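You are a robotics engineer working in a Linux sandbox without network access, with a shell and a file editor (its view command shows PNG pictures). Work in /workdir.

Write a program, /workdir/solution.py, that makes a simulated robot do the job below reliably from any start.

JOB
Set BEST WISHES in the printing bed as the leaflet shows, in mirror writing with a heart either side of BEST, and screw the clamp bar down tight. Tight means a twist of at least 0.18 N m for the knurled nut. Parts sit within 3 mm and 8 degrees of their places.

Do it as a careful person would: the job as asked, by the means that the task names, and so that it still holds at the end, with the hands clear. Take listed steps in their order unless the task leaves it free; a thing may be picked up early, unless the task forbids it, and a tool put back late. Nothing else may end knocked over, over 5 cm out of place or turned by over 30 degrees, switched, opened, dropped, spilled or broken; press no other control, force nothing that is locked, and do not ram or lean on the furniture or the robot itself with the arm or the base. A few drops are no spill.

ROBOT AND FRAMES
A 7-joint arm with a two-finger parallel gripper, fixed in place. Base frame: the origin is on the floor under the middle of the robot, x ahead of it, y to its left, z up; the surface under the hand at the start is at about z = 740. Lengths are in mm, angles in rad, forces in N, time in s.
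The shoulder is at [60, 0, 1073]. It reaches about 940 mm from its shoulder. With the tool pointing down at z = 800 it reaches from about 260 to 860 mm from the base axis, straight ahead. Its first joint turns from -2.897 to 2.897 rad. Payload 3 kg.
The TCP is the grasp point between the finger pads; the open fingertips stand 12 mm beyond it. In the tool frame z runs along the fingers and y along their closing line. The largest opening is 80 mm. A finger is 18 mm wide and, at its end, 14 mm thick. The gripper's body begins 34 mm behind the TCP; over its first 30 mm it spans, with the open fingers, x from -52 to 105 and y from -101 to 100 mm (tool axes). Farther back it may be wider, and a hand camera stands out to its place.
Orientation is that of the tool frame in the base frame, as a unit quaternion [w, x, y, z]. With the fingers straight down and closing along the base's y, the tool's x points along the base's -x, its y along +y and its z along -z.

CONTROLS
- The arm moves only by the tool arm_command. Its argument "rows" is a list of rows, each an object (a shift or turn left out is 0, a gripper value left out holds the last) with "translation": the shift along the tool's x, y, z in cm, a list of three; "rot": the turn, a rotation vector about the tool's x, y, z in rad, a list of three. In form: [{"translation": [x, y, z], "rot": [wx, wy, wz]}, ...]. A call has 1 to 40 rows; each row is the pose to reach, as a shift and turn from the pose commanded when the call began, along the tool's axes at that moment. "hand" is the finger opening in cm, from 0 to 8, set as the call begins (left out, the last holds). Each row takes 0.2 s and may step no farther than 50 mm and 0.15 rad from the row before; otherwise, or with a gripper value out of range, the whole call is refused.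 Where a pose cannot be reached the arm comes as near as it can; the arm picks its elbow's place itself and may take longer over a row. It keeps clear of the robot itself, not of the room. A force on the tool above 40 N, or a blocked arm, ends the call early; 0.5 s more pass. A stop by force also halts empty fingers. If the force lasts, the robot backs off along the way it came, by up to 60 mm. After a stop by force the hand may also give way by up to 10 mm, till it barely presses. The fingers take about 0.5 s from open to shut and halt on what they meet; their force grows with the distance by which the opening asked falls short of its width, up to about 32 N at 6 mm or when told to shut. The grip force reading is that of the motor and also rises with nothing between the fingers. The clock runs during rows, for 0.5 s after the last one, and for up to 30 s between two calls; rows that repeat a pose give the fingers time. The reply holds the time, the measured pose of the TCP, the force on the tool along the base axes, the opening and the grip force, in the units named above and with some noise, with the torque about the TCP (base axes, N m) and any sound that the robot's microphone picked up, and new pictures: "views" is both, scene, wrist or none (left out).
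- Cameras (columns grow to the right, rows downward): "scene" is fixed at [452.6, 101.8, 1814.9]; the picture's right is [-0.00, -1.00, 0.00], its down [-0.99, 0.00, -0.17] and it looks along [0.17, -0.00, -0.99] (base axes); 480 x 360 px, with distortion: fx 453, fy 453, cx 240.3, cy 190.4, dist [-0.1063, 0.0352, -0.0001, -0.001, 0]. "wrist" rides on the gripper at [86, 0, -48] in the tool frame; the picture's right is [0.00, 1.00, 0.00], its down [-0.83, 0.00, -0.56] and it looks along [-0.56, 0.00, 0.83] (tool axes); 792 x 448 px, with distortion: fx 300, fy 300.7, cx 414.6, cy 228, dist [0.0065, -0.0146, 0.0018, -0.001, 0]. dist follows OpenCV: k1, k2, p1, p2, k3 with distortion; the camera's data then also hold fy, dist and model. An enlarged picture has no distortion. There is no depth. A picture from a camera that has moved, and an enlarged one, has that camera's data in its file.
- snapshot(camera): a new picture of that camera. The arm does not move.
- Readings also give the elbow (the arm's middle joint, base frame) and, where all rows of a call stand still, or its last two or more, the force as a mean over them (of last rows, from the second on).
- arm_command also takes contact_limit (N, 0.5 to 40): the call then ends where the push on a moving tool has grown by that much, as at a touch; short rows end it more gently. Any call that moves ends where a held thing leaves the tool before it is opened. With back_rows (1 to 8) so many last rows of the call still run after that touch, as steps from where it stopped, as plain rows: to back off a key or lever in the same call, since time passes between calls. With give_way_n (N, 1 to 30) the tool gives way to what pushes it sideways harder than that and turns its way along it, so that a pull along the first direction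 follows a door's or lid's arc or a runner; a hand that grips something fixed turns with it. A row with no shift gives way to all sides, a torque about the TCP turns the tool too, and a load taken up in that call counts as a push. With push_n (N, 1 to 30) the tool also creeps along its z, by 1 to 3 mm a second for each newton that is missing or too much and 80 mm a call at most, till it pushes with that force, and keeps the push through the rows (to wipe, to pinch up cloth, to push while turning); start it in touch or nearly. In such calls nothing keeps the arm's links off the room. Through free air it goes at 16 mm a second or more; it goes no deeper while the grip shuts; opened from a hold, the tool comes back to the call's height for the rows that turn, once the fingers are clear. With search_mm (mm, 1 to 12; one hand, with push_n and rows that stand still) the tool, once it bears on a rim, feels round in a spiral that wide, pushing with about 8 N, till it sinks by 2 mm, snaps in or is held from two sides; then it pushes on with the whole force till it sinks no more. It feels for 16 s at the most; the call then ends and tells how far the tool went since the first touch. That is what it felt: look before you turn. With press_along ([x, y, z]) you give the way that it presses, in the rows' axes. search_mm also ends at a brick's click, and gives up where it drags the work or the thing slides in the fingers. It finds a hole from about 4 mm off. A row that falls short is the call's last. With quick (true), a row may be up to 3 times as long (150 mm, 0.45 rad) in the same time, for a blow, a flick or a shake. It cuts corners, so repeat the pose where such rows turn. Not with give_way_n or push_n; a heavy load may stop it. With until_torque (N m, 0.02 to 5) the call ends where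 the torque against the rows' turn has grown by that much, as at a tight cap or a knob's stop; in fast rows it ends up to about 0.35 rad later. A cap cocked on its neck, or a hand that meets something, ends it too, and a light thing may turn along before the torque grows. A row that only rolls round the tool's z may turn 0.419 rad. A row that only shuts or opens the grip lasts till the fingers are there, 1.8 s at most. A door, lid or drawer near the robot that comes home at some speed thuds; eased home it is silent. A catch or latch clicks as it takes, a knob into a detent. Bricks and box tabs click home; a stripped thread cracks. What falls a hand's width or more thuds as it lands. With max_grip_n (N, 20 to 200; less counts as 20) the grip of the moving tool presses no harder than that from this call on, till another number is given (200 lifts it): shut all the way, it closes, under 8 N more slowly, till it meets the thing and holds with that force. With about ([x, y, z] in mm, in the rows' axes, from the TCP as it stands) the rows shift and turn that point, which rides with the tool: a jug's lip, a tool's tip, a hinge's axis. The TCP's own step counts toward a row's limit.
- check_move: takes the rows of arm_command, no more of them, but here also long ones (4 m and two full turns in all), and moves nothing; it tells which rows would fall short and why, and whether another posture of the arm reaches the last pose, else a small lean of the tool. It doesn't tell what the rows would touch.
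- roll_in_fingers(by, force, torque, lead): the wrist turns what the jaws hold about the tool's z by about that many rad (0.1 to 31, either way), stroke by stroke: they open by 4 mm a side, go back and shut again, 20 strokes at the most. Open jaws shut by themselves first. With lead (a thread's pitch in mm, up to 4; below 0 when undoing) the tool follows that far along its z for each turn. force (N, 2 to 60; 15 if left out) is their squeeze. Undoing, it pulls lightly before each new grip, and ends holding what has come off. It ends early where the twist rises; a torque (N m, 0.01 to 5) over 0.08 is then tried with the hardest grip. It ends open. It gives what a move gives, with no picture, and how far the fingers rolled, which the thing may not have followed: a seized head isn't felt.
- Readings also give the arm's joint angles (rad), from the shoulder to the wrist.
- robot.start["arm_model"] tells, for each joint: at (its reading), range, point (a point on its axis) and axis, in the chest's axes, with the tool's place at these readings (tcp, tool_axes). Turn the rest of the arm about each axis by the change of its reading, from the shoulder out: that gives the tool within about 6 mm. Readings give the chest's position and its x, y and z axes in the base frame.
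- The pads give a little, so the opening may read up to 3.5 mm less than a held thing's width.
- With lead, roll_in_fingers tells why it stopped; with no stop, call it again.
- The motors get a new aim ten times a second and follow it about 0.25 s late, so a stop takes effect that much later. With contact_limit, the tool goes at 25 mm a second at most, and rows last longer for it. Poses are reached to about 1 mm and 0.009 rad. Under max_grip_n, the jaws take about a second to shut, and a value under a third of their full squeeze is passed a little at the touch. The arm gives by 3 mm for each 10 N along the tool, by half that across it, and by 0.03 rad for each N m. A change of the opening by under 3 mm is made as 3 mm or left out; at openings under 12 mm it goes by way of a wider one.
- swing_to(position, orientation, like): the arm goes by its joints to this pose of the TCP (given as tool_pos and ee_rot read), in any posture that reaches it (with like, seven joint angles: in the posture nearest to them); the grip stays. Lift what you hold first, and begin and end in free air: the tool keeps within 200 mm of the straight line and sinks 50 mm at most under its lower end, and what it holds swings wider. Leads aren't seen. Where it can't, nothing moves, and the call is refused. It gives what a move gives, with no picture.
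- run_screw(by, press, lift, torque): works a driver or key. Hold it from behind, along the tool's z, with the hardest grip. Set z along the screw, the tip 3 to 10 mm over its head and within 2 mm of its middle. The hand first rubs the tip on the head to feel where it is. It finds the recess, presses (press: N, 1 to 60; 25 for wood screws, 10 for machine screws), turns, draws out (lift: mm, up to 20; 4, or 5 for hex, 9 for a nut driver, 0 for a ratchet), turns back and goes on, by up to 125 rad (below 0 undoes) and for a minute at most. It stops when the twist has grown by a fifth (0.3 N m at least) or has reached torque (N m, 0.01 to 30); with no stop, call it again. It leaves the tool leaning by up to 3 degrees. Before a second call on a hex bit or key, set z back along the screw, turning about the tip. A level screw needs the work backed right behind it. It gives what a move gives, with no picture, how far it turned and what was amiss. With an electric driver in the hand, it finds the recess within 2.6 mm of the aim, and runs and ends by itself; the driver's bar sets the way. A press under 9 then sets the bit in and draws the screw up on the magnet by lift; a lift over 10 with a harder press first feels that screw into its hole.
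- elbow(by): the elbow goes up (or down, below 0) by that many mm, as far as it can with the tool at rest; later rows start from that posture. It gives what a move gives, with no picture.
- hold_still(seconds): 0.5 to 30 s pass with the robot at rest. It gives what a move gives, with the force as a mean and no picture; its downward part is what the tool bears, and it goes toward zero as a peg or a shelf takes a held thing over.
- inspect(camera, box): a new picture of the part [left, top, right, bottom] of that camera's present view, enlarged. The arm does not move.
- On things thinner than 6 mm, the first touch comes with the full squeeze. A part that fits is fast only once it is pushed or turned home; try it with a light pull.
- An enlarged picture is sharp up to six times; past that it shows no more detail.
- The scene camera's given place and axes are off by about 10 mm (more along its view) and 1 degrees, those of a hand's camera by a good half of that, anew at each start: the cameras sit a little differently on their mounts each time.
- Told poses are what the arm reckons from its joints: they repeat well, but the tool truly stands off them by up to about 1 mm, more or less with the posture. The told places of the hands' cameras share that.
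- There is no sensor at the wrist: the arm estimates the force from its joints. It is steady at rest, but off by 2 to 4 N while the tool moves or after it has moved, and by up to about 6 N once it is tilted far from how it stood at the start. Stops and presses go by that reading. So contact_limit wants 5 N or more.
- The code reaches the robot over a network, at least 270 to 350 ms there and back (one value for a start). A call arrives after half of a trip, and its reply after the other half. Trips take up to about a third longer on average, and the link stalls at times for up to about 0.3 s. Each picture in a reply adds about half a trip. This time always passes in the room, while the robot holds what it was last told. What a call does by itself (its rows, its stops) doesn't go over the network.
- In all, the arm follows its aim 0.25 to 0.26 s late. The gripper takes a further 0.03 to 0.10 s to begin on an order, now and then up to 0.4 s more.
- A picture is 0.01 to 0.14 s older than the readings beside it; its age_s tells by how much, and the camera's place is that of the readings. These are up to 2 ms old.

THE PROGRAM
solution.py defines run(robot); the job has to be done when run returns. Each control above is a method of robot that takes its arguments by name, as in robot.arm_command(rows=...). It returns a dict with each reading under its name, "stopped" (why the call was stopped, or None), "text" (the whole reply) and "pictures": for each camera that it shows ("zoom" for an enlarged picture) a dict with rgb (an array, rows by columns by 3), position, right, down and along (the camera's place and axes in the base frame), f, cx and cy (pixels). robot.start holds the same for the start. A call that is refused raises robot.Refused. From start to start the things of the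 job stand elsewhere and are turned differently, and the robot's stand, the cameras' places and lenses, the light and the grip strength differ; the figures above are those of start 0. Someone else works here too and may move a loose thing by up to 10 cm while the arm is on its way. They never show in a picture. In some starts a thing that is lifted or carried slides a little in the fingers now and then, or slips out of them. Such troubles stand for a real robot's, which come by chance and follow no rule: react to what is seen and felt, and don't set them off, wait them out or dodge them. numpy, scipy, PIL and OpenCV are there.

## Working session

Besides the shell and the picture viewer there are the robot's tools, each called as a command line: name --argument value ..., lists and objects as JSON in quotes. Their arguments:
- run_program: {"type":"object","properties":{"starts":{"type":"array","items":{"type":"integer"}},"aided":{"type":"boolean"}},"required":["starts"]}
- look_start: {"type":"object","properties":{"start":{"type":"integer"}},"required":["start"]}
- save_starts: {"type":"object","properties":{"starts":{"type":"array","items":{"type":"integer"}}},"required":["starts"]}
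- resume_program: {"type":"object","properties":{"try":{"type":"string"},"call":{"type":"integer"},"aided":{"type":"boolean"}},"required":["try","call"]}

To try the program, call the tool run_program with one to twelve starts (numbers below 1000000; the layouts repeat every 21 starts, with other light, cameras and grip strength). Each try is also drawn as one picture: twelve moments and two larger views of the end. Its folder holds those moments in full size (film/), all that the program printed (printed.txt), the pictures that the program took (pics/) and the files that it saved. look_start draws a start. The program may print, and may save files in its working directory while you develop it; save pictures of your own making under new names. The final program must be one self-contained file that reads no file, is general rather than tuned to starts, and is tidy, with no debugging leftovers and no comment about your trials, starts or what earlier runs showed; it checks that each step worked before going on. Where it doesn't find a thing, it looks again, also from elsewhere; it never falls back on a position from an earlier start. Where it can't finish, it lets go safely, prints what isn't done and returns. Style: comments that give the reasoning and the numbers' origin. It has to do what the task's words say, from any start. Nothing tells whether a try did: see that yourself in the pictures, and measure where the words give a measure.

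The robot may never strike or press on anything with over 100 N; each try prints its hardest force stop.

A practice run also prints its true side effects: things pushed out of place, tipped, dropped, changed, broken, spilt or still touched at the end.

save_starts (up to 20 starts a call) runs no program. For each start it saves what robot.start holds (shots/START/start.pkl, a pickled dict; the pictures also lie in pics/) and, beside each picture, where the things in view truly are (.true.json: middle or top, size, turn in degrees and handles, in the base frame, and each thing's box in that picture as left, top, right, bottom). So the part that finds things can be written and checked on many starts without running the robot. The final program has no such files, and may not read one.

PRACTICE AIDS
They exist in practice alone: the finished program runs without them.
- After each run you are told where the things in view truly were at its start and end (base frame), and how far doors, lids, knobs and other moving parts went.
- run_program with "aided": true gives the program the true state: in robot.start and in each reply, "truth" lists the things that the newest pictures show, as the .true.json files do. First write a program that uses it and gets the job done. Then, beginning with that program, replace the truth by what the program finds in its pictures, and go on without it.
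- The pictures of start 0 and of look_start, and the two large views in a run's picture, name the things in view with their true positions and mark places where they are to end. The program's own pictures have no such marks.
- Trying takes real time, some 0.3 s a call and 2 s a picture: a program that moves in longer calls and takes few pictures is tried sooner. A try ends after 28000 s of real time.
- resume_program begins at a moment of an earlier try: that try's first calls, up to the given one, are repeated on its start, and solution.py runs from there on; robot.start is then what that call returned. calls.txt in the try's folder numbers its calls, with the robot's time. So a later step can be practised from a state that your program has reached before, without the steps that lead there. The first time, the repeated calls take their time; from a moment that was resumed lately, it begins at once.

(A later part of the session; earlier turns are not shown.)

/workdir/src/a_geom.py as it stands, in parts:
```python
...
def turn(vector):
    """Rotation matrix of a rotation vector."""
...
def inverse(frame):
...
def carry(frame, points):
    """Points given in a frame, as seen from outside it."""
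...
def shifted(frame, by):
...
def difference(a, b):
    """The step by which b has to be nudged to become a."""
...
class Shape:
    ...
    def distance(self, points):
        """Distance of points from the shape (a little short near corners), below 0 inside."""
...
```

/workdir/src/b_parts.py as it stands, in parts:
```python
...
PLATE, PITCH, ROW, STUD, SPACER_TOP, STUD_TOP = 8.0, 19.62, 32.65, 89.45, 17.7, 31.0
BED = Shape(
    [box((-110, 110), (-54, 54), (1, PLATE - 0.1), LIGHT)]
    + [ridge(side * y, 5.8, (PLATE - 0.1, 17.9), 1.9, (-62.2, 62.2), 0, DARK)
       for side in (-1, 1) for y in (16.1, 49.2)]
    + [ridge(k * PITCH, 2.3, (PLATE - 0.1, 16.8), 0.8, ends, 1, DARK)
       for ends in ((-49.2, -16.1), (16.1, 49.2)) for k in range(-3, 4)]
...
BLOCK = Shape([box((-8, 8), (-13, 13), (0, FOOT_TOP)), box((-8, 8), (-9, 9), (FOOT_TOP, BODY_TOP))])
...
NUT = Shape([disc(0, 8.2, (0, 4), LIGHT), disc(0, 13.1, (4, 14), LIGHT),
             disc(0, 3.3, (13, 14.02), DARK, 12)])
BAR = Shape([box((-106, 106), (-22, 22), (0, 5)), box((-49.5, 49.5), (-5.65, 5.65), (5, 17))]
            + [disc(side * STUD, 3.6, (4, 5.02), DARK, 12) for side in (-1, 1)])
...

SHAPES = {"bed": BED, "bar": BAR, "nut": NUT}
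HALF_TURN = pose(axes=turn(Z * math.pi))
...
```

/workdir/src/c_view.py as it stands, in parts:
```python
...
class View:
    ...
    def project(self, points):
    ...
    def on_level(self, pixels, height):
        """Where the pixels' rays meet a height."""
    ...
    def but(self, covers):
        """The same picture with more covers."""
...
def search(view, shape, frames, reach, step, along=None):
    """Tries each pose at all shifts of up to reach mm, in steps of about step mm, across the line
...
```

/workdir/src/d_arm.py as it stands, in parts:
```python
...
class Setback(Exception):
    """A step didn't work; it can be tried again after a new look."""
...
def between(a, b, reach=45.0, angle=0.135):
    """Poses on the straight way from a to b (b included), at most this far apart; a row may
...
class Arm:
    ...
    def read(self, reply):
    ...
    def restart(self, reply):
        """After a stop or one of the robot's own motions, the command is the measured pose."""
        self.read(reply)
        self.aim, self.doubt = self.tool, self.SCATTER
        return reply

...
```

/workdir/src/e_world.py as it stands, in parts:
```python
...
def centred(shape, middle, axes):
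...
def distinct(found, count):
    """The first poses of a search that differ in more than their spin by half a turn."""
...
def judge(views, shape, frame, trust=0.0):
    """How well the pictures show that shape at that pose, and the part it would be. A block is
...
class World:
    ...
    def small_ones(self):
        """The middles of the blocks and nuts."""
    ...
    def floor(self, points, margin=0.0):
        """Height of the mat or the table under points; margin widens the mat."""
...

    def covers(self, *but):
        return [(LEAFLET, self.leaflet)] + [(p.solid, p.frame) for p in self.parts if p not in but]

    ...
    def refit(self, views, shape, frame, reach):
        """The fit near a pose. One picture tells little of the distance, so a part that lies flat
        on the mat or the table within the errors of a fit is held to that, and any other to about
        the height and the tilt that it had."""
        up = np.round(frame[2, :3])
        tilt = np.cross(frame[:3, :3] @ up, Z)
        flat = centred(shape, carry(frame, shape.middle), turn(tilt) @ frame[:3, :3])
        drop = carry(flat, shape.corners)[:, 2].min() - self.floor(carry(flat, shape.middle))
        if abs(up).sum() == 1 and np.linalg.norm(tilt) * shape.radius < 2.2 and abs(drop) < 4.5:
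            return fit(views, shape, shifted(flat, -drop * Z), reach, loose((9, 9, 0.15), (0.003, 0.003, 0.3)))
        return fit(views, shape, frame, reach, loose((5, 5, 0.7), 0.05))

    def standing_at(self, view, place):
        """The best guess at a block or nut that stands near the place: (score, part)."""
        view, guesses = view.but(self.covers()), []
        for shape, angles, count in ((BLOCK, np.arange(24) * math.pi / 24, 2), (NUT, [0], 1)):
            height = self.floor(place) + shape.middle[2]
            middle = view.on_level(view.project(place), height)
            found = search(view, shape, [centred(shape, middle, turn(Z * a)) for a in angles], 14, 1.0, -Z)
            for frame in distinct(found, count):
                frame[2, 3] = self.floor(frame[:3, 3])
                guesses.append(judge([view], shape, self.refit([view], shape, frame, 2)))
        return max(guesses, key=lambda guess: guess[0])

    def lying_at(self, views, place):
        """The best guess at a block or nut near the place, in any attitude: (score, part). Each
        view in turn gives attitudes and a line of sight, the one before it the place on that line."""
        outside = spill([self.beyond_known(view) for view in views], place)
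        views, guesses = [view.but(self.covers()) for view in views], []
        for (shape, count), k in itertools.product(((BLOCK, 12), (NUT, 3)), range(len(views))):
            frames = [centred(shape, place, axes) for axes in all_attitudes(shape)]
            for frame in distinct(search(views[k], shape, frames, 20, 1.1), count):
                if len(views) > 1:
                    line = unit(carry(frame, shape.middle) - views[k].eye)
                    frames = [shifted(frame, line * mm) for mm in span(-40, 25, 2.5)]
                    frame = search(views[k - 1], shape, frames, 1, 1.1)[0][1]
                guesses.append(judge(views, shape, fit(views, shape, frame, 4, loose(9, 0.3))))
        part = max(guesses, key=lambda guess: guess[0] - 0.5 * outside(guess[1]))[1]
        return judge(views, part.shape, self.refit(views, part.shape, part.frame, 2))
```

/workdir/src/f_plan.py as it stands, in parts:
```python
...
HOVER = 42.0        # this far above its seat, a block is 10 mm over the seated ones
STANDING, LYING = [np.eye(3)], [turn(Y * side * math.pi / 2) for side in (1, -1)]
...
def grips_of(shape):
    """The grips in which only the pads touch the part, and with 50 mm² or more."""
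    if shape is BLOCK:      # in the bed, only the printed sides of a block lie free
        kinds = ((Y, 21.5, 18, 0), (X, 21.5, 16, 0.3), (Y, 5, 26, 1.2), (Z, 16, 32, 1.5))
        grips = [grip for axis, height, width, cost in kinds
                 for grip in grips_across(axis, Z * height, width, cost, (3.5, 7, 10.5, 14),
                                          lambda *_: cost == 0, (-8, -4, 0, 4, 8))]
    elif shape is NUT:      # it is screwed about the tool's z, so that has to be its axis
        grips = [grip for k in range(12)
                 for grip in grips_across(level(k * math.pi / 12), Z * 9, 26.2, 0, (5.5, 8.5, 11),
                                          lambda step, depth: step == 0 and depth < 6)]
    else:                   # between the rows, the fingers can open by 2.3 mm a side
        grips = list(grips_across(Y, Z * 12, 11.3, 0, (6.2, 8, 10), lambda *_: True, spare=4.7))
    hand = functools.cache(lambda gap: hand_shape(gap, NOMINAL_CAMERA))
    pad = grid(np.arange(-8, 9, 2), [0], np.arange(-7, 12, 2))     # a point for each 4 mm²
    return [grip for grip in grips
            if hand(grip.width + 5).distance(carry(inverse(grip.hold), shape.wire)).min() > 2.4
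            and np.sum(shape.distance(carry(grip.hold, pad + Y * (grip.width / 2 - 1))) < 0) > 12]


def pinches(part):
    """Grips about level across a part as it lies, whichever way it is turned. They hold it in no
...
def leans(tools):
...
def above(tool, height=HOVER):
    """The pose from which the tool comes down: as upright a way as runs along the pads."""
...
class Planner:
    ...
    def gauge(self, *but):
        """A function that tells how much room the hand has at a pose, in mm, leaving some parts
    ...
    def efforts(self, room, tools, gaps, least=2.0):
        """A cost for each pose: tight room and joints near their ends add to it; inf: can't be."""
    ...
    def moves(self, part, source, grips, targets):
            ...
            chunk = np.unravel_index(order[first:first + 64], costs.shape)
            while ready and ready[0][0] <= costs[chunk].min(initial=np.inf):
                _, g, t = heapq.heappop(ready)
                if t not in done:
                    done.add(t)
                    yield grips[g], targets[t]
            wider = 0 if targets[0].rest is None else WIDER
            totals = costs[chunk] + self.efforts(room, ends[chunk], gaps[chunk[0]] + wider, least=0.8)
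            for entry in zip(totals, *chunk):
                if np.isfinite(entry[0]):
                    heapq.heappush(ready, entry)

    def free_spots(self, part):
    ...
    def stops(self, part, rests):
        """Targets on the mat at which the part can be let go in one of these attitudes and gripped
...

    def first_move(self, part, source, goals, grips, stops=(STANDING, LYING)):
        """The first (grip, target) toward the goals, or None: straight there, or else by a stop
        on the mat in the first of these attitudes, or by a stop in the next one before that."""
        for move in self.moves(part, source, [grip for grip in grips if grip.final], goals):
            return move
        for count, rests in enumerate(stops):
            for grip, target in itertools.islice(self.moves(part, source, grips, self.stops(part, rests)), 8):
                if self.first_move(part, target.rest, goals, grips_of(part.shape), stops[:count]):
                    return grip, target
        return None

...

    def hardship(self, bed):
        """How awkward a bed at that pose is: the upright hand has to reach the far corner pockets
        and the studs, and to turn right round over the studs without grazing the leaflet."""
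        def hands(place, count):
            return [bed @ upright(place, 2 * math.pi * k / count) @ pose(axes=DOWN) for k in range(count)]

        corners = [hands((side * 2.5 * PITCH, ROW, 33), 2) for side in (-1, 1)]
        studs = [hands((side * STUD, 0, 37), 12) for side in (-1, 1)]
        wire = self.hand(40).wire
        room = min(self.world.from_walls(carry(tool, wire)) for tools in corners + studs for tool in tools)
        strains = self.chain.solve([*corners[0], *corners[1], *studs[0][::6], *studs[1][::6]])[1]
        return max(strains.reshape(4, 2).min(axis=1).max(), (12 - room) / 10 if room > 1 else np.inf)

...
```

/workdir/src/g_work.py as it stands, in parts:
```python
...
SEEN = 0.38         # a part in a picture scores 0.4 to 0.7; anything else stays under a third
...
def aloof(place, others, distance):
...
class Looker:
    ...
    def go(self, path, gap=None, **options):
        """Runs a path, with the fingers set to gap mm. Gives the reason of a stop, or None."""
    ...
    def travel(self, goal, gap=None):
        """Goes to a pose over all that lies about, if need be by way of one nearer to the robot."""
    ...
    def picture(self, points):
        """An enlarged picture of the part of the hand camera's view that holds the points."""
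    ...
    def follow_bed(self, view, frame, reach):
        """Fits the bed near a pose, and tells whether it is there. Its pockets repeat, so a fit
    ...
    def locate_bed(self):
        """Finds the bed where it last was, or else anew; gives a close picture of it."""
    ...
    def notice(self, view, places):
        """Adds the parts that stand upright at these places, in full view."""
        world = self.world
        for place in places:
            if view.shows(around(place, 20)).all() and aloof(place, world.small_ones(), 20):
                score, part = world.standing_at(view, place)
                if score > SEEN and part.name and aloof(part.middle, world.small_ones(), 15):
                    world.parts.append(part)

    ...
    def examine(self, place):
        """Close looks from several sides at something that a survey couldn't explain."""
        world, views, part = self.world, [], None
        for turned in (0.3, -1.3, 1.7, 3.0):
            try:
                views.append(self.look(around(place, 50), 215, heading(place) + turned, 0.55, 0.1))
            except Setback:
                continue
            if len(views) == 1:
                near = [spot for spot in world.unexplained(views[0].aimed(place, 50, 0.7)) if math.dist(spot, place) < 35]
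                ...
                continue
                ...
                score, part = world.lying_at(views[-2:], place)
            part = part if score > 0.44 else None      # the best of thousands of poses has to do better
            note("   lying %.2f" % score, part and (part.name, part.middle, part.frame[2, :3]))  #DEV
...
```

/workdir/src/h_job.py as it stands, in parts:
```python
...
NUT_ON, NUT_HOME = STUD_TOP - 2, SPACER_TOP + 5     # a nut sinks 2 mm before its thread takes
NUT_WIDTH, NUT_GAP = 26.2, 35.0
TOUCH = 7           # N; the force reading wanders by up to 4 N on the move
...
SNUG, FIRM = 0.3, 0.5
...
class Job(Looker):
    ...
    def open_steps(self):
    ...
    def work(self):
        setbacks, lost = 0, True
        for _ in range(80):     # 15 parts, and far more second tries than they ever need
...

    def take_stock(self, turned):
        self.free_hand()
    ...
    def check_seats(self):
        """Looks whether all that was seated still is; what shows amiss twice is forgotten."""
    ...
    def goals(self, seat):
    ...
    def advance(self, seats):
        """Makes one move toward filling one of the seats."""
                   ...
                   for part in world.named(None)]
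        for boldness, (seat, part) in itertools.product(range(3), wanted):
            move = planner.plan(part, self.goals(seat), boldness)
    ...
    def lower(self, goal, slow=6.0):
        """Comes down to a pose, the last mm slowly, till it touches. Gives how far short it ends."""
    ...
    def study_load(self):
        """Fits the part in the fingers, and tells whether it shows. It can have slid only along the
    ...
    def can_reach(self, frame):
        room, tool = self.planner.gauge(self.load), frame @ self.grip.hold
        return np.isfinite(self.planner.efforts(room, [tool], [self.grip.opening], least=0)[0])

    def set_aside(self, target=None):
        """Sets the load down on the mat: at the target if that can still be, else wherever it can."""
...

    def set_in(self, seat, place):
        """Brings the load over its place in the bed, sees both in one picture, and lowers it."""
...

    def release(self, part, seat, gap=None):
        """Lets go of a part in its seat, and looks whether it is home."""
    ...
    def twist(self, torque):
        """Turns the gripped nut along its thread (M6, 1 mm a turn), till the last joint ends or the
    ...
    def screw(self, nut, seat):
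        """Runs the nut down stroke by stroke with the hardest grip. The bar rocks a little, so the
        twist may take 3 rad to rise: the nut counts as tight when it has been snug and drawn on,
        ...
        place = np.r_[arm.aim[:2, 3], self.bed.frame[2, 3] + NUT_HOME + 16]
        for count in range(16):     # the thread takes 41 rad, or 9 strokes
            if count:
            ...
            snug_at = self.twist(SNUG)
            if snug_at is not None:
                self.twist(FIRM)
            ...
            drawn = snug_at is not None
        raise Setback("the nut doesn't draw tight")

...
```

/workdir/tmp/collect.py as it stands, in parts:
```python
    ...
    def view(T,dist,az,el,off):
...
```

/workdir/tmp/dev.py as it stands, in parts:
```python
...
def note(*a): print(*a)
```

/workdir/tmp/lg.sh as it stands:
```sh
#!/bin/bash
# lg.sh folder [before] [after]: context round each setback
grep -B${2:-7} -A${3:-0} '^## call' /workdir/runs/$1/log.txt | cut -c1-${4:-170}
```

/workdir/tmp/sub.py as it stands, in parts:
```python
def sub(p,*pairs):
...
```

```bash
cd /workdir && awk '/## call 366/{p=1} /## call 567/{p=0} p' runs/023_start0/log.txt | grep -v "stud\|   load\|   bed" | cut -c1-210; awk '/move I/{p=1} /## call 284/{p=0} p' runs/023_start0/log.txt | grep -v "stud\|   bed" | cut -c1-170
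```

```text
## call 366 Setback: the H has left the fingers
bar 0.58 [502.5 279.5 753.2] [0.  0.1 1. ]
  examine [740.3  19.6 763. ] 1 []
   lying 0.48 (None, array([741.5,  18.4, 748.6]), array([ 0.2, -0. , -1. ]))
   lying 0.40 None
   lying 0.59 (None, array([734.9,  41.2, 751.1]), array([-0.2, -0. , -1. ]))
found bed(766,96) bar(502,279) R(685,-93) N(810,350) nut(744,467) E(722,291) S(816,-43) O(757,-152) nut(824,-140) None(735,41) strangers []
move E [722.2 290.9 763. ] w18/27 [ 0.   0.  28.5] lean 0>0 seat t=857
   hover E 0.73 [ 2.  -0.1 -0. ] 0.1 deg [ 0.8  6.4 11.5]
   clasp 17.4 [-0.3  0.4  0. ]
   lowered miss [-0.1 -0.3 -0. ] short 1.2 [-0.5 -0.5  1.2] [-2.7, 2.4, 5.2]
   home E 0.59 [ 0.4 -0.5  0.6] [1.4 5.4 9.2] 
move S [816.  -42.7 763. ] w18/27 [-5.8  0.  34.9] lean 8>7 seat t=902
   hover S 0.68 [-0.2  0.7  0. ] 3.4 deg [0.9 7.4 1.1]
   clasp 17.2 [-0.2  0.6 -0.2]
   lowered miss [ 0.1 -0.6 -0.1] short 1.0 [ 0.6 -0.4  1. ] [-3.1, -1.1, 5.5]
   home S 0.70 [ 0.4 -0.5  0.6] [ 1.5 11.9  1.4] 
## call 437 Setback: no H can be reached
   elbow -0.70 -> -0.70 1 None
bar 0.59 [502.6 279.3 753.3] [0.  0.1 1. ]
found bed(767,96) bar(503,279) R(684,-92) nut(825,-140) H(745,13) N(811,351) nut(744,468) O(755,-151) strangers []
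move H [745.3  13.  763. ] w18/27 [-8.  0. 32.] lean 0>0 seat t=991
   hover H 0.43 [-3.4 -4.6 -0. ] 0.3 deg [2.2 5.  0. ]
move H [741.9   8.4 763. ] w16/25 [ 0.   0.  35.5] lean 0>0 stop t=1001
   hover H 0.43 [5.7 8.2 0. ] 1.0 deg [3.7 9.2 0.5]
move H [747.6  16.6 763. ] w18/27 [-5.8  0.  34.9] lean 7>8 seat t=1007
   hover H 0.44 [-6.   5.1  0. ] 0.4 deg [2.1 4.9 0.1]
move H [741.6  21.7 763. ] w18/27 [-1.8  0.  35.4] lean 8>8 seat t=1012
   hover H 0.44 [-0.9  0.1 -0. ] 1.4 deg [2.3 5.7 0. ]
   clasp 17.4 [ 0.1 -0.4  0.6]
   stop stopped in row 3: the force on the tool changed by as much as was asked; th [-2.1, -1.0, 1.7]
   stop stopped in row 4: the force on the tool changed by as much as was asked; th [-1.5, 0.1, 2.4]
   stop stopped in row 3: the force on the tool changed by as much as was asked; th [-1.2, 1.2, 2.0]
   stop stopped in row 3: the force on the tool changed by as much as was asked; th [-2.3, -0.3, 2.4]
   stop stopped in row 3: the force on the tool changed by as much as was asked; th [-2.0, 0.0, 1.7]
## call 510 Setback: the H won't go into its place
bar 0.59 [502.4 279.3 753.3] [0.  0.1 1. ]
found bed(766,96) bar(502,279) H(622,104) O(756,-150) R(683,-93) nut(824,-139) nut(743,469) N(810,350) strangers []
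move H [622.4 104.4 763. ] w18/27 [ 0.   0.  28.5] lean 0>0 seat t=1140
   hover H 0.71 [ 0.7 -1.5  0. ] 0.2 deg [0.7 3.7 0. ]
   clasp 17.4 [ 0.2 -0.1  0.8]
   stop stopped in row 8: the force on the tool changed by as much as was asked; th [-0.6, 0.2, 1.4]
   lowered miss [ 0.  -0.  -0.1] short 1.6 [-0.  -0.1  1.6] [-0.6, 0.2, 1.4]
   home H 0.65 [-0.6 -0.2  0.8] [2.  6.9 0. ] 
move bar [502.4 279.3 753.3] w11.3/16 [ 0.  0. 20.] lean 7>0 seat t=1172
   hover bar 0.71 [ 0.1 -0.   0.7] 0.9 deg [0 0 0]
   clasp 0.0 [ 0.  -0.  -0.3]
move I [855.1 353.3 763. ] w18/27 [-6.2  0.  36.4] lean 53>52 seat t=498
   hover I 0.84 [-0.2 -1.3  0. ] 0.2 deg [0.4 5.6 0. ]
   clasp 17.2 [-0.2  0.  -0.4]
   elbow 0.86 -> 0.72 28 None
   load 0.45 [0.4 0.2 0.3] -0.1 | 0.45 [-0.4  0.2 -1.8] -4.2 | 17.2 
   stop stopped in row 8: the force on the tool changed by as much as was asked; th [-1.9, 0.6, 3.0]
   lowered miss [ 0.4  0.  -0.4] short 2.8 [ 0.1 -0.   2.8] [-1.9, 0.6, 3.0]
   load 0.44 [0.  0.  0.1] -0.1 | 0.48 [ 0.3  0.1 -0.1] -0.1 | 17.2 
   stop stopped in row 5: the force on the tool changed by as much as was asked; th [-0.9, 1.1, 0.3]
   lowered miss [0.2 0.4 0.1] short 8.1 [ 0.2 -0.3  8.1] [-0.9, 1.1, 0.3]
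   load 0.45 [-0.  0.  0.] 0.2 | 0.47 [-1.5 -0.  -1.6] -4.1 | 17.2 
   lowered miss [0.1 0.1 0.3] short 2.6 [0.3 0.  2.7] [-4.1, 0.0, 7.8]
   load 0.46 [-0.  0.  0.] 0.0 | 0.47 [-1.4  0.  -1.7] -4.2 | 17.2 
   stop stopped in row 6: the force on the tool changed by as much as was asked; th [-0.8, 1.1, 2.0]
   lowered miss [ 0.4 -0.1  0.4] short 8.1 [ 0.4 -0.6  8.1] [-0.8, 1.1, 2.0]
   load 0.47 [ 0.1  0.  -0.1] -0.3 | 0.49 [ 0.6 -0.   1.8] 3.7 | 17.2 
   stop stopped in row 8: the force on the tool changed by as much as was asked; th [-2.2, 1.4, 3.0]
   lowered miss [ 0.4  0.2 -0.3] short 3.0 [ 0.3 -0.2  2.9] [-2.2, 1.4, 3.0]
move I [614.9 -36.3 763. ] w18/27 [ 0.   0.  28.5] lean 0>0 seat t=665
   hover I 0.67 [-0.6 -1.3  0. ] 0.6 deg [0.5 3.4 0. ]
   clasp 17.4 [ 0.1  0.2 -0.1]
   load 0.72 [-0.2  0.1 -0.2] 0.1 | 0.72 [-0.2  0.1 -0.4] -0.4 | 17.4 
   lowered miss [0.1 0.1 0.3] short 1.0 [-0.3  0.2  1. ] [-2.6, 1.0, 5.1]
   home I 0.74 [0.  0.2 0.7] [1.  6.9 0. ] 
move S [606.4  56.2 763. ] w18/27 [ 0.   0.  28.5] lean 0>0 seat t=701
   hover S 0.68 [ 1.1 -1.5  0. ] 0.4 deg [0.9 6.3 1.1]
   clasp 17.4 [-0.1  0.3 -0.2]
   load 0.68 [-0.1  0.1 -0.1] 0.5 | 0.68 [-0.2  0.1  0. ] 0.5 | 17.4 
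   stop stopped in row 6: the force on the tool changed by as much as was asked; th [-0.7, -0.6, -0.5]
   lowered miss [ 0.7 -0.2  0.4] short 7.5 [ 0.  -0.4  7.5] [-0.7, -0.6, -0.5]
   load 0.65 [ 0.  0. -0.] 0.1 | 0.66 [-0.1  0.   0.1] 0.1 | 17.4 
   lowered miss [-0.3  0.2 -0. ] short 1.3 [0.3 0.2 1.3] [-2.9, 0.2, 5.3]
   home S 0.67 [0.1 0.2 0.6] [1.1 5.6 0.7] 
move H [ 762.1 -268.4  763. ] w18/27 [ 0.   0.  28.5] lean 0>0 seat t=746
   hover H 0.69 [0.4 0.1 0. ] 0.1 deg [0.9 4.2 0. ]
   clasp 17.4 [-0.4  0.4 -0.2]
   stop stopped in row 12: the held thing left the tool; the commanded pose is now  [-1.8, -1.3, -0.6]
## call 366 Setback: the H has left the fingers
bar 0.58 [502.5 279.5 753.2] [0.  0.1 1. ]
  examine [740.3  19.6 763. ] 1 []
   lying 0.48 (None, array([741.5,  18.4, 748.6]), array([ 0.2, -0. , -1. ]))
   lying 0.40 None
   lying 0.59 (None, array([734.9,  41.2, 751.1]), array([-0.2, -0. , -1. ]))
found bed(766,96) bar(502,279) R(685,-93) N(810,350) nut(744,467) E(722,291) S(816,-43) O(757,-152) nut(824,-140) None(735,41) strangers []
move E [722.2 290.9 763. ] w18/27 [ 0.   0.  28.5] lean 0>0 seat t=857
   hover E 0.73 [ 2.  -0.1 -0. ] 0.1 deg [ 0.8  6.4 11.5]
   clasp 17.4 [-0.3  0.4  0. ]
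   load 0.69 [-0.2  0.1 -0.2] 0.3 | 0.70 [-0.3  0.1 -0.2] 0.1 | 17.4 
   lowered miss [-0.1 -0.3 -0. ] short 1.2 [-0.5 -0.5  1.2] [-2.7, 2.4, 5.2]
   home E 0.59 [ 0.4 -0.5  0.6] [1.4 5.4 9.2] 
move S [816.  -42.7 763. ] w18/27 [-5.8  0.  34.9] lean 8>7 seat t=902
   hover S 0.68 [-0.2  0.7  0. ] 3.4 deg [0.9 7.4 1.1]
   clasp 17.2 [-0.2  0.6 -0.2]
   load 0.62 [-0.4 -0.1 -0.6] -0.7 | 0.63 [-0.7 -0.1 -0.8] -1.8 | 17.2 
   lowered miss [ 0.1 -0.6 -0.1] short 1.0 [ 0.6 -0.4  1. ] [-3.1, -1.1, 5.5]
   home S 0.70 [ 0.4 -0.5  0.6] [ 1.5 11.9  1.4] 
## call 437 Setback: no H can be reached
   elbow -0.70 -> -0.70 1 None
bar 0.59 [502.6 279.3 753.3] [0.  0.1 1. ]
found bed(767,96) bar(503,279) R(684,-92) nut(825,-140) H(745,13) N(811,351) nut(744,468) O(755,-151) strangers []
move H [745.3  13.  763. ] w18/27 [-8.  0. 32.] lean 0>0 seat t=991
   hover H 0.43 [-3.4 -4.6 -0. ] 0.3 deg [2.2 5.  0. ]
move H [741.9   8.4 763. ] w16/25 [ 0.   0.  35.5] lean 0>0 stop t=1001
   hover H 0.43 [5.7 8.2 0. ] 1.0 deg [3.7 9.2 0.5]
move H [747.6  16.6 763. ] w18/27 [-5.8  0.  34.9] lean 7>8 seat t=1007
   hover H 0.44 [-6.   5.1  0. ] 0.4 deg [2.1 4.9 0.1]
move H [741.6  21.7 763. ] w18/27 [-1.8  0.  35.4] lean 8>8 seat t=1012
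   hover H 0.44 [-0.9  0.1 -0. ] 1.4 deg [2.3 5.7 0. ]
   clasp 17.4 [ 0.1 -0.4  0.6]
   load 0.08 [-0.   0.7 -0.3] 0.2 | 0.68 [ 5.4  0.1 -8.2] -2.0 | 17.4 SLID
   stop stopped in row 3: the force on the tool changed by as much as was asked; th [-2.1, -1.0, 1.7]
   load 0.68 [ 0.1 -0.  -0.1] 0.0 | 0.68 [ 0.2 -0.  -0.3] -0.2 | 17.4 
   stop stopped in row 4: the force on the tool changed by as much as was asked; th [-1.5, 0.1, 2.4]
   load 0.67 [ 0.  -0.  -0.1] -0.0 | 0.67 [ 0.4 -0.  -0.3] 1.1 | 17.4 
   stop stopped in row 3: the force on the tool changed by as much as was asked; th [-1.2, 1.2, 2.0]
   load 0.68 [ 0.1 -0.  -0.1] -0.0 | 0.68 [ 1.  -0.   0.1] 2.8 | 17.4 
   stop stopped in row 3: the force on the tool changed by as much as was asked; th [-2.3, -0.3, 2.4]
   load 0.68 [ 0.1 -0.  -0. ] 0.0 | 0.68 [ 0. -0. -0.] 0.1 | 17.4 
   stop stopped in row 3: the force on the tool changed by as much as was asked; th [-2.0, 0.0, 1.7]
## call 510 Setback: the H won't go into its place
   load 0.63 [ 0.1 -0.  -0. ] 0.5 | 0.63 [ 0.3 -0.   0.1] 1.8 | 17.4 
bar 0.59 [502.4 279.3 753.3] [0.  0.1 1. ]
found bed(766,96) bar(502,279) H(622,104) O(756,-150) R(683,-93) nut(824,-139) nut(743,469) N(810,350) strangers []
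move H [622.4 104.4 763. ] w18/27 [ 0.   0.  28.5] lean 0>0 seat t=1140
   hover H 0.71 [ 0.7 -1.5  0. ] 0.2 deg [0.7 3.7 0. ]
   clasp 17.4 [ 0.2 -0.1  0.8]
   load 0.68 [-0.4  0.1 -0.8] 0.1 | 0.68 [-0.4  0.1 -1. ] -0.6 | 17.4 
   stop stopped in row 8: the force on the tool changed by as much as was asked; th [-0.6, 0.2, 1.4]
   lowered miss [ 0.  -0.  -0.1] short 1.6 [-0.  -0.1  1.6] [-0.6, 0.2, 1.4]
   home H 0.65 [-0.6 -0.2  0.8] [2.  6.9 0. ] 
move bar [502.4 279.3 753.3] w11.3/16 [ 0.  0. 20.] lean 7>0 seat t=1172
   hover bar 0.71 [ 0.1 -0.   0.7] 0.9 deg [0 0 0]
   clasp 0.0 [ 0.  -0.  -0.3]
## call 567 Setback: the fingers shut to a gap of 0.0 mm
bar 0.71 [454.1 337.1 746.8] [-0.  0.  1.]
found bed(766,96) bar(454,337) R(685,-93) N(810,350) nut(744,467) O(757,-152) nut(824,-141) strangers []
move bar [454.1 337.1 746.8] w11.3/16 [ 0.  0. 20.] lean 1>0 seat t=1248
   hover bar 0.75 [-0.7  0.2  1.5] 1.3 deg [0 0 0]
   clasp 11.7 [ 0.1 -0.1 -0.3]
   stop stopped in row 6: the held thing left the tool; the commanded pose is now t [-1.3, 0.7, -1.2]
## call 603 Setback: the bar has left the fingers
   elbow -0.68 -> -0.68 0 None
bar 0.72 [454.1 337.6 746.6] [-0.  0.  1.]
found bed(766,96) bar(454,338) O(757,-151) R(685,-94) nut(825,-139) N(810,351) nut(744,468) strangers []
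move bar [454.1 337.6 746.6] w11.3/16 [ 0.  0. 20.] lean 1>0 seat t=1325
   hover bar 0.74 [-0.5  0.   1.8] 1.2 deg [0 0 0]
   clasp 11.7 [ 0.1 -0.3  1. ]
   load 0.71 [-0.   0.4 -0.7] 0.1 | 0.71 [-0.   0.4 -0.9] 0.1 | 11.7 
   lowered miss [0.3 0.4 0.3] short 1.7 [0.4 0.6 1.7] [-2.8, -0.9, 3.7]
   home bar 0.68 [0.2 0.2 0.9] [0 0 0] 
move nut [ 824.7 -139.4  755. ] w26.2/35 [ 0.   0.  14.5] lean 0>0 seat t=1356
   hover nut 0.73 [-1.3 -0.8  0.1] 3.9 deg [0 0 0]
   clasp 24.9 [-0.2 -0.5  0.5]
   load 0.73 [-0.   0.1 -0.5] -0.7 | 0.75 [ 0.5  0.1 -0.8] -0.6 | 24.9 
   lowered miss [ 0.1 -0.2  0.3] short 1.1 [-0.2  0.1  1.1] [-3.0, 0.7, 4.8]
   twist 0.3 3.8 False [769.7   6.3 790.4] 24.6 -0.48
   twist 0.3 4.5 False [770.    6.9 784.7] 25.1 -0.47
   twist 0.3 4.5 False [770.1   6.8 784.7] 25.1 -0.46
   twist 0.3 4.5 False [770.    7.1 784.6] 24.6 -0.46
   twist 0.3 4.5 False [769.9   6.3 784.8] 25.3 -0.47
   twist 0.3 4.5 False [769.9   6.5 784.4] 25.1 -0.46
   twist 0.3 4.5 False [769.7   6.4 784.4] 24.6 -0.47
   twist 0.3 4.5 False [769.9   6.3 784.8] 25.1 -0.46
   twist 0.3 0.8 True [769.9   6.7 785.6] 24.6 0.29
   twist 0.5 0.1 True [769.8   6.7 785.6] 24.9 0.27
   twist 0.3 1.9 True [769.7   6.5 785.5] 24.9 0.17
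   twist 0.5 3.2 False [769.7   6.6 785.4] 25.3 -0.45
   twist 0.3 0.7 True [770.3   6.2 785.4] 24.9 0.32
   twist 0.5 3.8 False [769.7   6.5 784.7] 24.9 -0.45
   home nut 0.77 [-0.2  0.3  0.5] [0 0 0] 
move nut [743.9 468.  755. ] w26.2/35 [-1.9 -1.1 17.2] lean 15>15 stop t=1580
   hover nut 0.67 [ 0.4 -1.2  0. ] 0.4 deg [0 0 0]
   clasp 24.6 [0.7 0.  0.2]
   load 0.71 [ 0.3  0.  -0.3] -0.7 | 0.72 [ 1.7  0.1 -1.1] 0.4 | 24.6 
move nut [575.9 341.9 755. ] w26.2/35 [ 0.   0.  14.5] lean 0>0 seat t=1619
   hover nut 0.79 [0.3 0.8 0.1] 1.0 deg [0 0 0]
   clasp 25.1 [-0.   0.1  0.4]
   load 0.72 [-0.1  0.1 -0.5] -0.3 | 0.73 [-0.3  0.1 -0.5] -0.6 | 25.1 
   lowered miss [-0.7 -0.3  0.9] short 0.9 [-0.6  0.   0.9] [-3.2, -0.4, 7.4]
   twist 0.3 2.4 False [763.2 185.5 791.3] 25.3 -0.62
   twist 0.3 4.6 False [763.3 184.9 784.5] 24.9 -0.57
   twist 0.3 4.6 False [762.9 184.3 784.6] 25.3 -0.58
   twist 0.3 2.7 True [762.5 184.8 784.5] 24.6 -0.24
   twist 0.5 0.4 True [762.4 185.  784.5] 24.6 -0.31
   twist 0.3 4.7 False [762.6 184.1 784.8] 24.6 -0.55
   twist 0.3 0.5 True [763.3 184.7 785.6] 25.3 0.23
   twist 0.5 4.2 False [763.  185.  784.6] 25.1 -0.57
   twist 0.3 1.8 True [763.3 184.4 785.4] 25.3 -0.04
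   twist 0.5 3.0 False [762.9 184.8 784.8] 24.6 -0.60
   twist 0.3 0.1 True [763.1 184.8 786.1] 24.6 0.29
   twist 0.5 0.9 True [763.3 184.3 786. ] 24.6 0.12
   home nut 0.74 [-0.1 -0.5  1.1] [0 0 0] 
## call 823 The type is set and the clamp bar is screwed down.
## call 823 cpu 172 calls 823
```

```bash
cd /workdir/tmp && python - <<'E'
from sub import sub
sub('e_world.py',
('''    def covers(self, *but):''','''    def levels(self, place):
        """The heights on which something may stand near a place: the floor, and what lies flat on it."""
        heights = [self.floor(place)]
        for part, (shape, half, top) in itertools.product(self.parts, LEDGES):
            if part.shape is shape and (abs(carry(inverse(part.frame), place)[:2]) < np.add(half, 10)).all():
                heights.append(part.frame[2, 3] + top)
        return heights

    def has_room(self, part):
        """Whether a part at its pose keeps out of the floor and the other parts, to within 4 mm."""
        points = carry(part.frame, np.vstack([part.shape.wire, part.shape.middle]))
        rooms = [solid.distance(carry(inverse(frame), points)).min() for solid, frame in self.covers(part)]
        return min(*rooms, (points[:, 2] - self.floor(points, margin=-5)).min()) > -4

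    def covers(self, *but):'''),
('''        drop = carry(flat, shape.corners)[:, 2].min() - self.floor(carry(flat, shape.middle))
''','''        low = flat[2, 3] if up[2] > 0 else carry(flat, shape.corners)[:, 2].min()
        drop = min(low - np.array(self.levels(carry(flat, shape.middle))), key=abs)
'''),
("on the mat or the table within the errors of a fit is held to that, and any other to about","on one of the levels within the errors of a fit is held to that, and any other to about"),
(('''        view, guesses = view.but(self.covers()), []
        for shape, angles''','''    def lying_at'''),'''        view, guesses = view.but(self.covers()), []
        kinds = (BLOCK, np.arange(24) * math.pi / 24, 2), (NUT, [0], 1)
        for (shape, angles, count), (ledge, height) in itertools.product(kinds, enumerate(self.levels(place))):
            middle = view.on_level(view.project(place), height + shape.middle[2])
            found = search(view, shape, [centred(shape, middle, turn(Z * a)) for a in angles], 14, 1.0, -Z)
            for frame in distinct(found, count):
                frame[2, 3] = height if ledge else self.floor(frame[:3, 3])
                guesses.append(judge([view], shape, self.refit([view], shape, frame, 2)))
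        return max(guesses, key=lambda guess: guess[0] * self.has_room(guess[1]))

'''),
('''        part = max(guesses, key=lambda guess: guess[0] - 0.5 * outside(guess[1]))[1]
''','''        part = max(guesses, key=lambda guess: guess[0] - 0.5 * outside(guess[1]) + self.has_room(guess[1]))[1]
'''))
sub('b_parts.py',
('''SHAPES = {''','''# Flat tops on which a dropped part may come to stand: the shape, half the top's sides, its height.
LEDGES = (BED, (110, 54), PLATE), (BED, (62, 52), 18), (BAR, (106, 22), 5)
SHAPES = {'''))
sub('g_work.py',
('''                if score > SEEN and part.name and aloof(part.middle, world.small_ones(), 15):
''','''                # On top of other things, a fit at the wrong height can score 0.45.
                enough = SEEN if len(world.levels(place)) == 1 else 0.5
                if score > enough and part.name and world.has_room(part):
'''),
("part = part if score > 0.44 else None      # the best of thousands of poses has to do better","part = part if score > 0.44 and world.has_room(part) else None  # the best of thousands of poses"))
sub('d_arm.py',
('''        self.read(reply)
        self.aim, self.doubt = self.tool, self.SCATTER
''','''        self.read(reply)
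        self.aim, self.doubt = self.tool, 3 * self.SCATTER
'''))
sub('f_plan.py',
("(6.2, 8, 10), lambda *_: True, spare=4.7))","(6.8,), lambda *_: True, spare=4.7))"),
("shape.wire)).min() > 2.4\n","shape.wire)).min() > (1.5 if shape is BAR else 2.4)\n"),
('''            for entry in zip(totals, *chunk):
                if np.isfinite(entry[0]):
                    heapq.heappush(ready, entry)
''','''            for total, g, t in zip(totals, *chunk):
                if np.isfinite(total) and room(ends[g, t], (grips[g].width or gaps[g]) - 1) > 0.5:
                    heapq.heappush(ready, (total, g, t))
'''),
(('''    def first_move(''','''    def hardship'''),'''    def first_move(self, part, source, goals, grips, later, stops=(STANDING, LYING)):
        """The first (grip, target) toward the goals, or None: straight there, or else by a stop
        on the mat in the first of these attitudes, or by a stop in the next one before that.
        After a stop, the later grips are used."""
        for move in self.moves(part, source, [grip for grip in grips if grip.final], goals):
            return move
        for count, rests in enumerate(stops):
            for grip, target in itertools.islice(self.moves(part, source, grips, self.stops(part, rests)), 8):
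                if self.first_move(part, target.rest, goals, later, later, stops[:count]):
                    return grip, target
        return None

    def plan(self, part, goals, boldness):
        """The first move of a part toward the goals. At boldness 0 the hand is to be nearly upright
        in the bed; at 1 it may lean there; at 2 the fingers come only 2.5 mm off the part; at 3 a
        pinch takes it to a free place as it lies."""
        grips = [grip._replace(final=grip.final and (boldness > 0 or leans(grip.hold) < 0.45))
                 for grip in grips_of(part.shape)]
        if boldness < 3:
            narrow = [grip._replace(opening=min(grip.opening, grip.width + 5)) for grip in grips]
            return self.first_move(part, part.frame, goals, narrow if boldness == 2 else grips, grips)
        moves = self.moves(part, part.frame, pinches(part), self.stops(part, [part.frame[:3, :3]]))
        return next((move for move in itertools.islice(moves, 12)
                     if self.first_move(part, move[1].rest, goals, grips, grips)), None)

'''))
sub('h_job.py',
("itertools.product(range(3), wanted)","itertools.product(range(4), wanted)"),
('''        room, tool = self.planner.gauge(self.load), frame @ self.grip.hold
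        return np.isfinite(self.planner.efforts(room, [tool], [self.grip.opening], least=0)[0])
''','''        """Whether the load can be brought to that pose, and let go of there."""
        room, tool = self.planner.gauge(self.load), frame @ self.grip.hold
        return np.isfinite(self.planner.efforts(room, [tool, tool], [self.arm.gap, self.grip.opening], least=0)).all()
'''),
(('''    def set_in(self''','''    def release('''),'''    def feel_in(self):
        """Presses lightly on a rim and feels round for the way in."""
        down = -self.arm.tool[2, :3]
        reply = self.arm.restart(self.robot.arm_command(rows=[{}] * 3, push_n=8, search_mm=3, press_along=list(down)))
        note("   feel", reply["tool_pos"], reply["force"], reply["stopped"], reply["text"].split("1.0]]")[-1])  #DEV

    def set_in(self, seat, place):
        """Brings the load over its place in the bed, sees both from there, and lowers it. The tool's
        true height is off by up to 1 mm both here and where the part was taken."""
        part, bed = self.load, self.bed
        entry = {"bar": STUD_TOP - SPACER_TOP, "nut": 2}.get(seat.name, 10)     # till it meets a rim
        for _ in range(4):
            self.travel(above(bed.frame @ place @ self.grip.hold))
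            if not self.study_load():
                break
            if not self.follow_bed(self.picture(bed.corners), bed.frame, 3):
                self.locate_bed()
                continue
            if not self.can_reach(bed.frame @ place):
                return self.set_aside()
            goal = bed.frame @ place @ self.grip.hold
            goal = shifted(goal, bed.frame[:3, :3] @ BIAS.pop()) if BIAS else goal  #DEV
            self.go(between(self.arm.aim, above(goal, HOVER - 4)))
            if self.lower(above(goal, entry + 4), 4) < 2:
                # The joints stick a little; the miss stays the same on the rest of the way down.
                miss = difference(above(goal, entry + 4), self.arm.tool)
                self.lower(shifted(goal, miss[:3] * (1, 1, 0) - 2 * Z), entry + 6)
                note("   lowered miss", miss[:3], "short %.1f" % (self.arm.tool - goal)[2, 3], self.arm.reply["force"])  #DEV
                if part.shape is NUT or (self.arm.tool - goal)[2, 3] > 3.5:
                    self.feel_in()
                if (self.arm.tool - goal)[2, 3] < 3.5:
                    return self.screw(part, seat) if part.shape is NUT else self.release(part, seat)
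            self.go(between(self.arm.aim, above(goal), 10))
        raise Setback(f"the {part.name} won't go into its place")

'''),
("NUT_WIDTH, NUT_GAP =","BIAS = [(1.8, 0, 0), (0, -2.5, 0), (-1.8, 1.5, 0)]  #DEV\nNUT_WIDTH, NUT_GAP ="),
(('''        """Runs the nut down stroke by stroke''','''        for count in range(16)'''),'''        """Runs the nut down stroke by stroke with the hardest grip. The first nut tips the bar, whose
        other end rises by 2 mm, so the twist may grow slowly: a nut counts as tight once it has been
        snug and drawn on in three strokes running, in the last of them from its start."""
        arm, self.load, drawn = self.arm, None, 0
        # At this height the pads span the nut wherever it is, and clear the bar's raised end.
        place = np.r_[arm.aim[:2, 3], self.bed.frame[2, 3] + NUT_HOME + 17.5]
'''),
("range(16):     # the thread","range(22):     # the thread"),
(('''            if snug_at is not None:''','''        raise Setback("the nut doesn't draw'''),'''            drawn = 0 if snug_at is None else drawn + 1
            if drawn:
                self.twist(FIRM)
            if drawn >= 3 and snug_at < 1.5:
                nut.frame = self.bed.frame @ seat.frames[0]
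                return self.release(nut, seat, NUT_GAP)
'''),
(('''        setbacks, lost = 0, True''','''    def take_stock'''),'''        setbacks, lost = 0, True    # setbacks since a part was last seated
        for _ in range(100):        # 15 parts, and far more second tries than they ever need
            seated = len(self.world.seated)
            try:
                if lost:
                    self.take_stock((0, 0.5, -0.5)[setbacks % 3])
                    lost = False
                if self.open_steps():
                    self.advance(self.open_steps()[0])
                elif self.check_seats():
                    return
                setbacks *= len(self.world.seated) == seated
            except (Setback, self.robot.Refused) as setback:
                print(f"Setback: {setback}")
                setbacks, lost = setbacks + 1, True
                if setbacks > 7:
                    return

'''))
E
cd /workdir && ./build.sh dev && cat tmp/p2.py
```

```text
from dev import *
worlds=pickle.load(open('worlds.pkl','rb'))
FAR=("heart","T","S","E","B","heart"); NEAR=("S","E","H","S","I","W")
seats=[(n,pose(((k-2.5)*PITCH,y,PLATE))) for row,y in((FAR,ROW),(NEAR,-ROW)) for k,n in list(enumerate(row))[::-1]]+[('bar',pose((0,0,SPACER_TOP)))]+[('nut',pose((s*STUD,0,STUD_TOP-2))) for s in(1,-1)]
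for n in map(int,sys.argv[1:]) if len(sys.argv)>1 else SETS:
    st=pickle.load(open(f'../shots/{n}/start.pkl','rb')); ch=Chain(st)
    mat,parts,cloth,ms=worlds[n]; W=World(mat); W.parts=[Part(*p) for p in parts]; W.cloth=cloth
    for p in W.parts:
        if p.name is None: p.name='H'
    tool=pose(st['tool_pos'],DOWN); w=st['pictures']['wrist']; w0,x0,y0,z0=st['ee_rot']; tool[:3,:3]=Rotation.from_quat([x0,y0,z0,w0]).as_matrix()
    cam=inverse(tool)@pose(w['position'],squared(np.array([w['right'],w['down'],w['along']]).T))@ms
    P=Planner(ch,W,cam); bed=W.parts[0]; t0=time.time(); q=np.array(st['joint angles']); out=[]
    hs=P.hardship(bed.frame); bp=P.better_place(bed) if hs>.75 else None; print('hard',hs,None if bp is None else (inverse(bed.frame)@bp)[:2]); bed.frame=bed.frame if bp is None else bp; hand=P.hand(40)
    tools=[bed.frame@pose((x,y,z),turn(Z*a)@DOWN) for x,y,z,A in[(-49,ROW,33,(0,np.pi)),(49,ROW,33,(0,np.pi)),(-STUD,0,37,np.arange(12)*np.pi/6),(STUD,0,37,np.arange(12)*np.pi/6)] for a in A]
    print('==',n,'walls %.0f'%min(W.from_walls(carry(t,hand.wire)) for t in tools),'strain',ch.solve(tools)[1][[0,1,2,3,4,16]])
    def go(goal,gap,load=None):
        global tool,q
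        path=P.route(tool,q,goal,gap,load)
        if path is None: out.append('NOROUTE'); q=ch.solve([goal])[0][0]
        else:
            q=ch.follow(q,path)[-1]; q2=ch.solve([goal])[0][0]
            if abs(q[2]-q2[2])>.35: q=q2; out.append('e')
        tool=goal
    for name,f in seats:
        c=[p for p in W.named(name) if not p.seat]
        if not c: continue
        p=c[0]; spins={'H':2,'I':2,'bar':2,'nut':12}.get(name,1)
        goals=[Target(g,0,None) for g in [bed.frame@f@upright((0,0,0),2*np.pi*k/spins) for k in range(spins)]]
        s=name+':'
        for k in range(5):
            mv=next((m for b in range(3) for m in [P.plan(p,goals,b)] if m),None)
            if not mv: s+='FAIL'; break
            g,t=mv; a=p.frame@g.hold; b=t.frame@g.hold
            s+='(w%s/%d %d>%d)'%(g.width,g.opening,np.degrees(leans(a)),np.degrees(leans(b))) if leans(a)>.01 or t.rest is not None else ''
            go(above(a),g.opening); go(above(b),g.width or 20,(p,g.hold))
            p.frame=t.frame if t.rest is None else t.rest
            if t.rest is None: p.seat=1; break
        if s!=name+':': out.append(s)
    print('  ',' '.join(out),'%.0fs'%(time.time()-t0))
```

run_program --starts '[2,4]'

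```text
start 2: the program ran to its end; ended at 1095 s after 486 calls; force stops 0; side effects: none; picture: runs/024_start2/film.png
truly, at the start (base frame, mm): printing bed middle [715.0, 100.0, 763.0], turned -90.0 degrees; heart block middle [622.0, -38.0, 764.0], turned -26.0 degrees; letter b block middle [760.0, 388.0, 764.0], turned 75.0 degrees; letter e block middle [749.0, 235.0, 764.0], turned 109.0 degrees; letter s block middle [603.0, 51.0, 764.0], turned -106.0 degrees; letter t block middle [622.0, -284.0, 764.0], turned -117.0 degrees; heart block middle [610.0, 262.0, 764.0], turned -41.0 degrees; letter w block middle [570.0, -192.0, 764.0], turned -68.0 degrees; letter i block middle [669.0, 397.0, 764.0], turned 144.0 degrees; letter s block middle [796.0, -52.0, 764.0], turned 139.0 degrees; letter h block middle [681.0, -292.0, 764.0], turned 140.0 degrees; letter e block middle [733.0, 308.0, 764.0], turned -6.0 degrees; letter s block middle [590.0, 331.0, 764.0], turned 22.0 degrees; clamp bar middle [486.0, 53.0, 756.0], turned 50.0 degrees; knurled nut middle [770.0, 450.0, 755.0], turned -108.0 degrees; knurled nut middle [616.0, -217.0, 755.0], turned 23.0 degrees
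truly, at the end (base frame, mm): printing bed middle [716.0, 99.0, 763.0], turned -90.0 degrees; heart block middle [748.0, 51.0, 772.0], turned -91.0 degrees; letter b block middle [748.0, 70.0, 772.0], turned -91.0 degrees; letter e block middle [749.0, 90.0, 772.0], turned -90.0 degrees; letter s block middle [683.0, 90.0, 772.0], turned -91.0 degrees; letter t block middle [749.0, 128.0, 772.0], turned -91.0 degrees; heart block middle [749.0, 148.0, 772.0], turned -90.0 degrees; letter w block middle [684.0, 51.0, 772.0], turned -90.0 degrees; letter i block middle [684.0, 71.0, 772.0], turned 90.0 degrees; letter s block middle [684.0, 148.0, 772.0], turned -90.0 degrees; letter h block middle [683.0, 109.0, 772.0], turned 89.0 degrees; letter e block middle [684.0, 128.0, 772.0], turned -91.0 degrees; letter s block middle [749.0, 109.0, 772.0], turned -90.0 degrees; clamp bar middle [716.0, 99.0, 774.0], turned 90.0 degrees; knurled nut middle [716.0, 188.0, 778.0], turned 50.0 degrees; knurled nut middle [716.0, 10.0, 777.0], turned -125.0 degrees
Setback: the heart isn't where it was
The type is set and the clamp bar is screwed down.
cpu 65 calls 486

start 4: the program ran to its end; ended at 1023 s after 466 calls; force stops 0; side effects: none; picture: runs/024_start4/film.png
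truly, at the start (base frame, mm): printing bed middle [726.0, 122.0, 763.0], turned -79.0 degrees; heart block middle [608.0, 88.0, 764.0], turned 14.0 degrees; letter b block middle [738.0, 533.0, 764.0], turned 177.0 degrees; letter e block middle [655.0, 291.0, 764.0], turned -148.0 degrees; letter s block middle [505.0, -75.0, 764.0], turned -73.0 degrees; letter t block middle [636.0, -225.0, 764.0], turned -36.0 degrees; heart block middle [797.0, 279.0, 764.0], turned 7.0 degrees; letter w block middle [470.0, 120.0, 748.0], turned -72.0 degrees; letter i block middle [738.0, 495.0, 764.0], turned -87.0 degrees; letter s block middle [753.0, -70.0, 764.0], turned 85.0 degrees; letter h block middle [612.0, -154.0, 764.0], turned -71.0 degrees; letter e block middle [621.0, 198.0, 764.0], turned 86.0 degrees; letter s block middle [603.0, 239.0, 764.0], turned -15.0 degrees; clamp bar middle [497.0, 275.0, 756.0], turned -59.0 degrees; knurled nut middle [668.0, 508.0, 755.0], turned 83.0 degrees; knurled nut middle [785.0, -169.0, 755.0], turned -142.0 degrees
truly, at the end (base frame, mm): printing bed middle [719.0, 121.0, 763.0], turned -79.0 degrees; heart block middle [759.0, 80.0, 772.0], turned -79.0 degrees; letter b block middle [757.0, 99.0, 772.0], turned -79.0 degrees; letter e block middle [682.0, 143.0, 772.0], turned -79.0 degrees; letter s block middle [749.0, 137.0, 772.0], turned -79.0 degrees; letter t block middle [745.0, 156.0, 772.0], turned -79.0 degrees; heart block middle [742.0, 175.0, 772.0], turned -79.0 degrees; letter w block middle [697.0, 67.0, 772.0], turned -79.0 degrees; letter i block middle [693.0, 86.0, 772.0], turned -79.0 degrees; letter s block middle [678.0, 163.0, 772.0], turned -79.0 degrees; letter h block middle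 [685.0, 124.0, 772.0], turned -79.0 degrees; letter e block middle [753.0, 118.0, 772.0], turned -79.0 degrees; letter s block middle [688.0, 106.0, 772.0], turned -79.0 degrees; clamp bar middle [719.0, 121.0, 774.0], turned -79.0 degrees; knurled nut middle [736.0, 34.0, 777.0], turned -84.0 degrees; knurled nut middle [702.0, 208.0, 778.0], turned 77.0 degrees
The type is set and the clamp bar is screwed down.
cpu 69 calls 466
```

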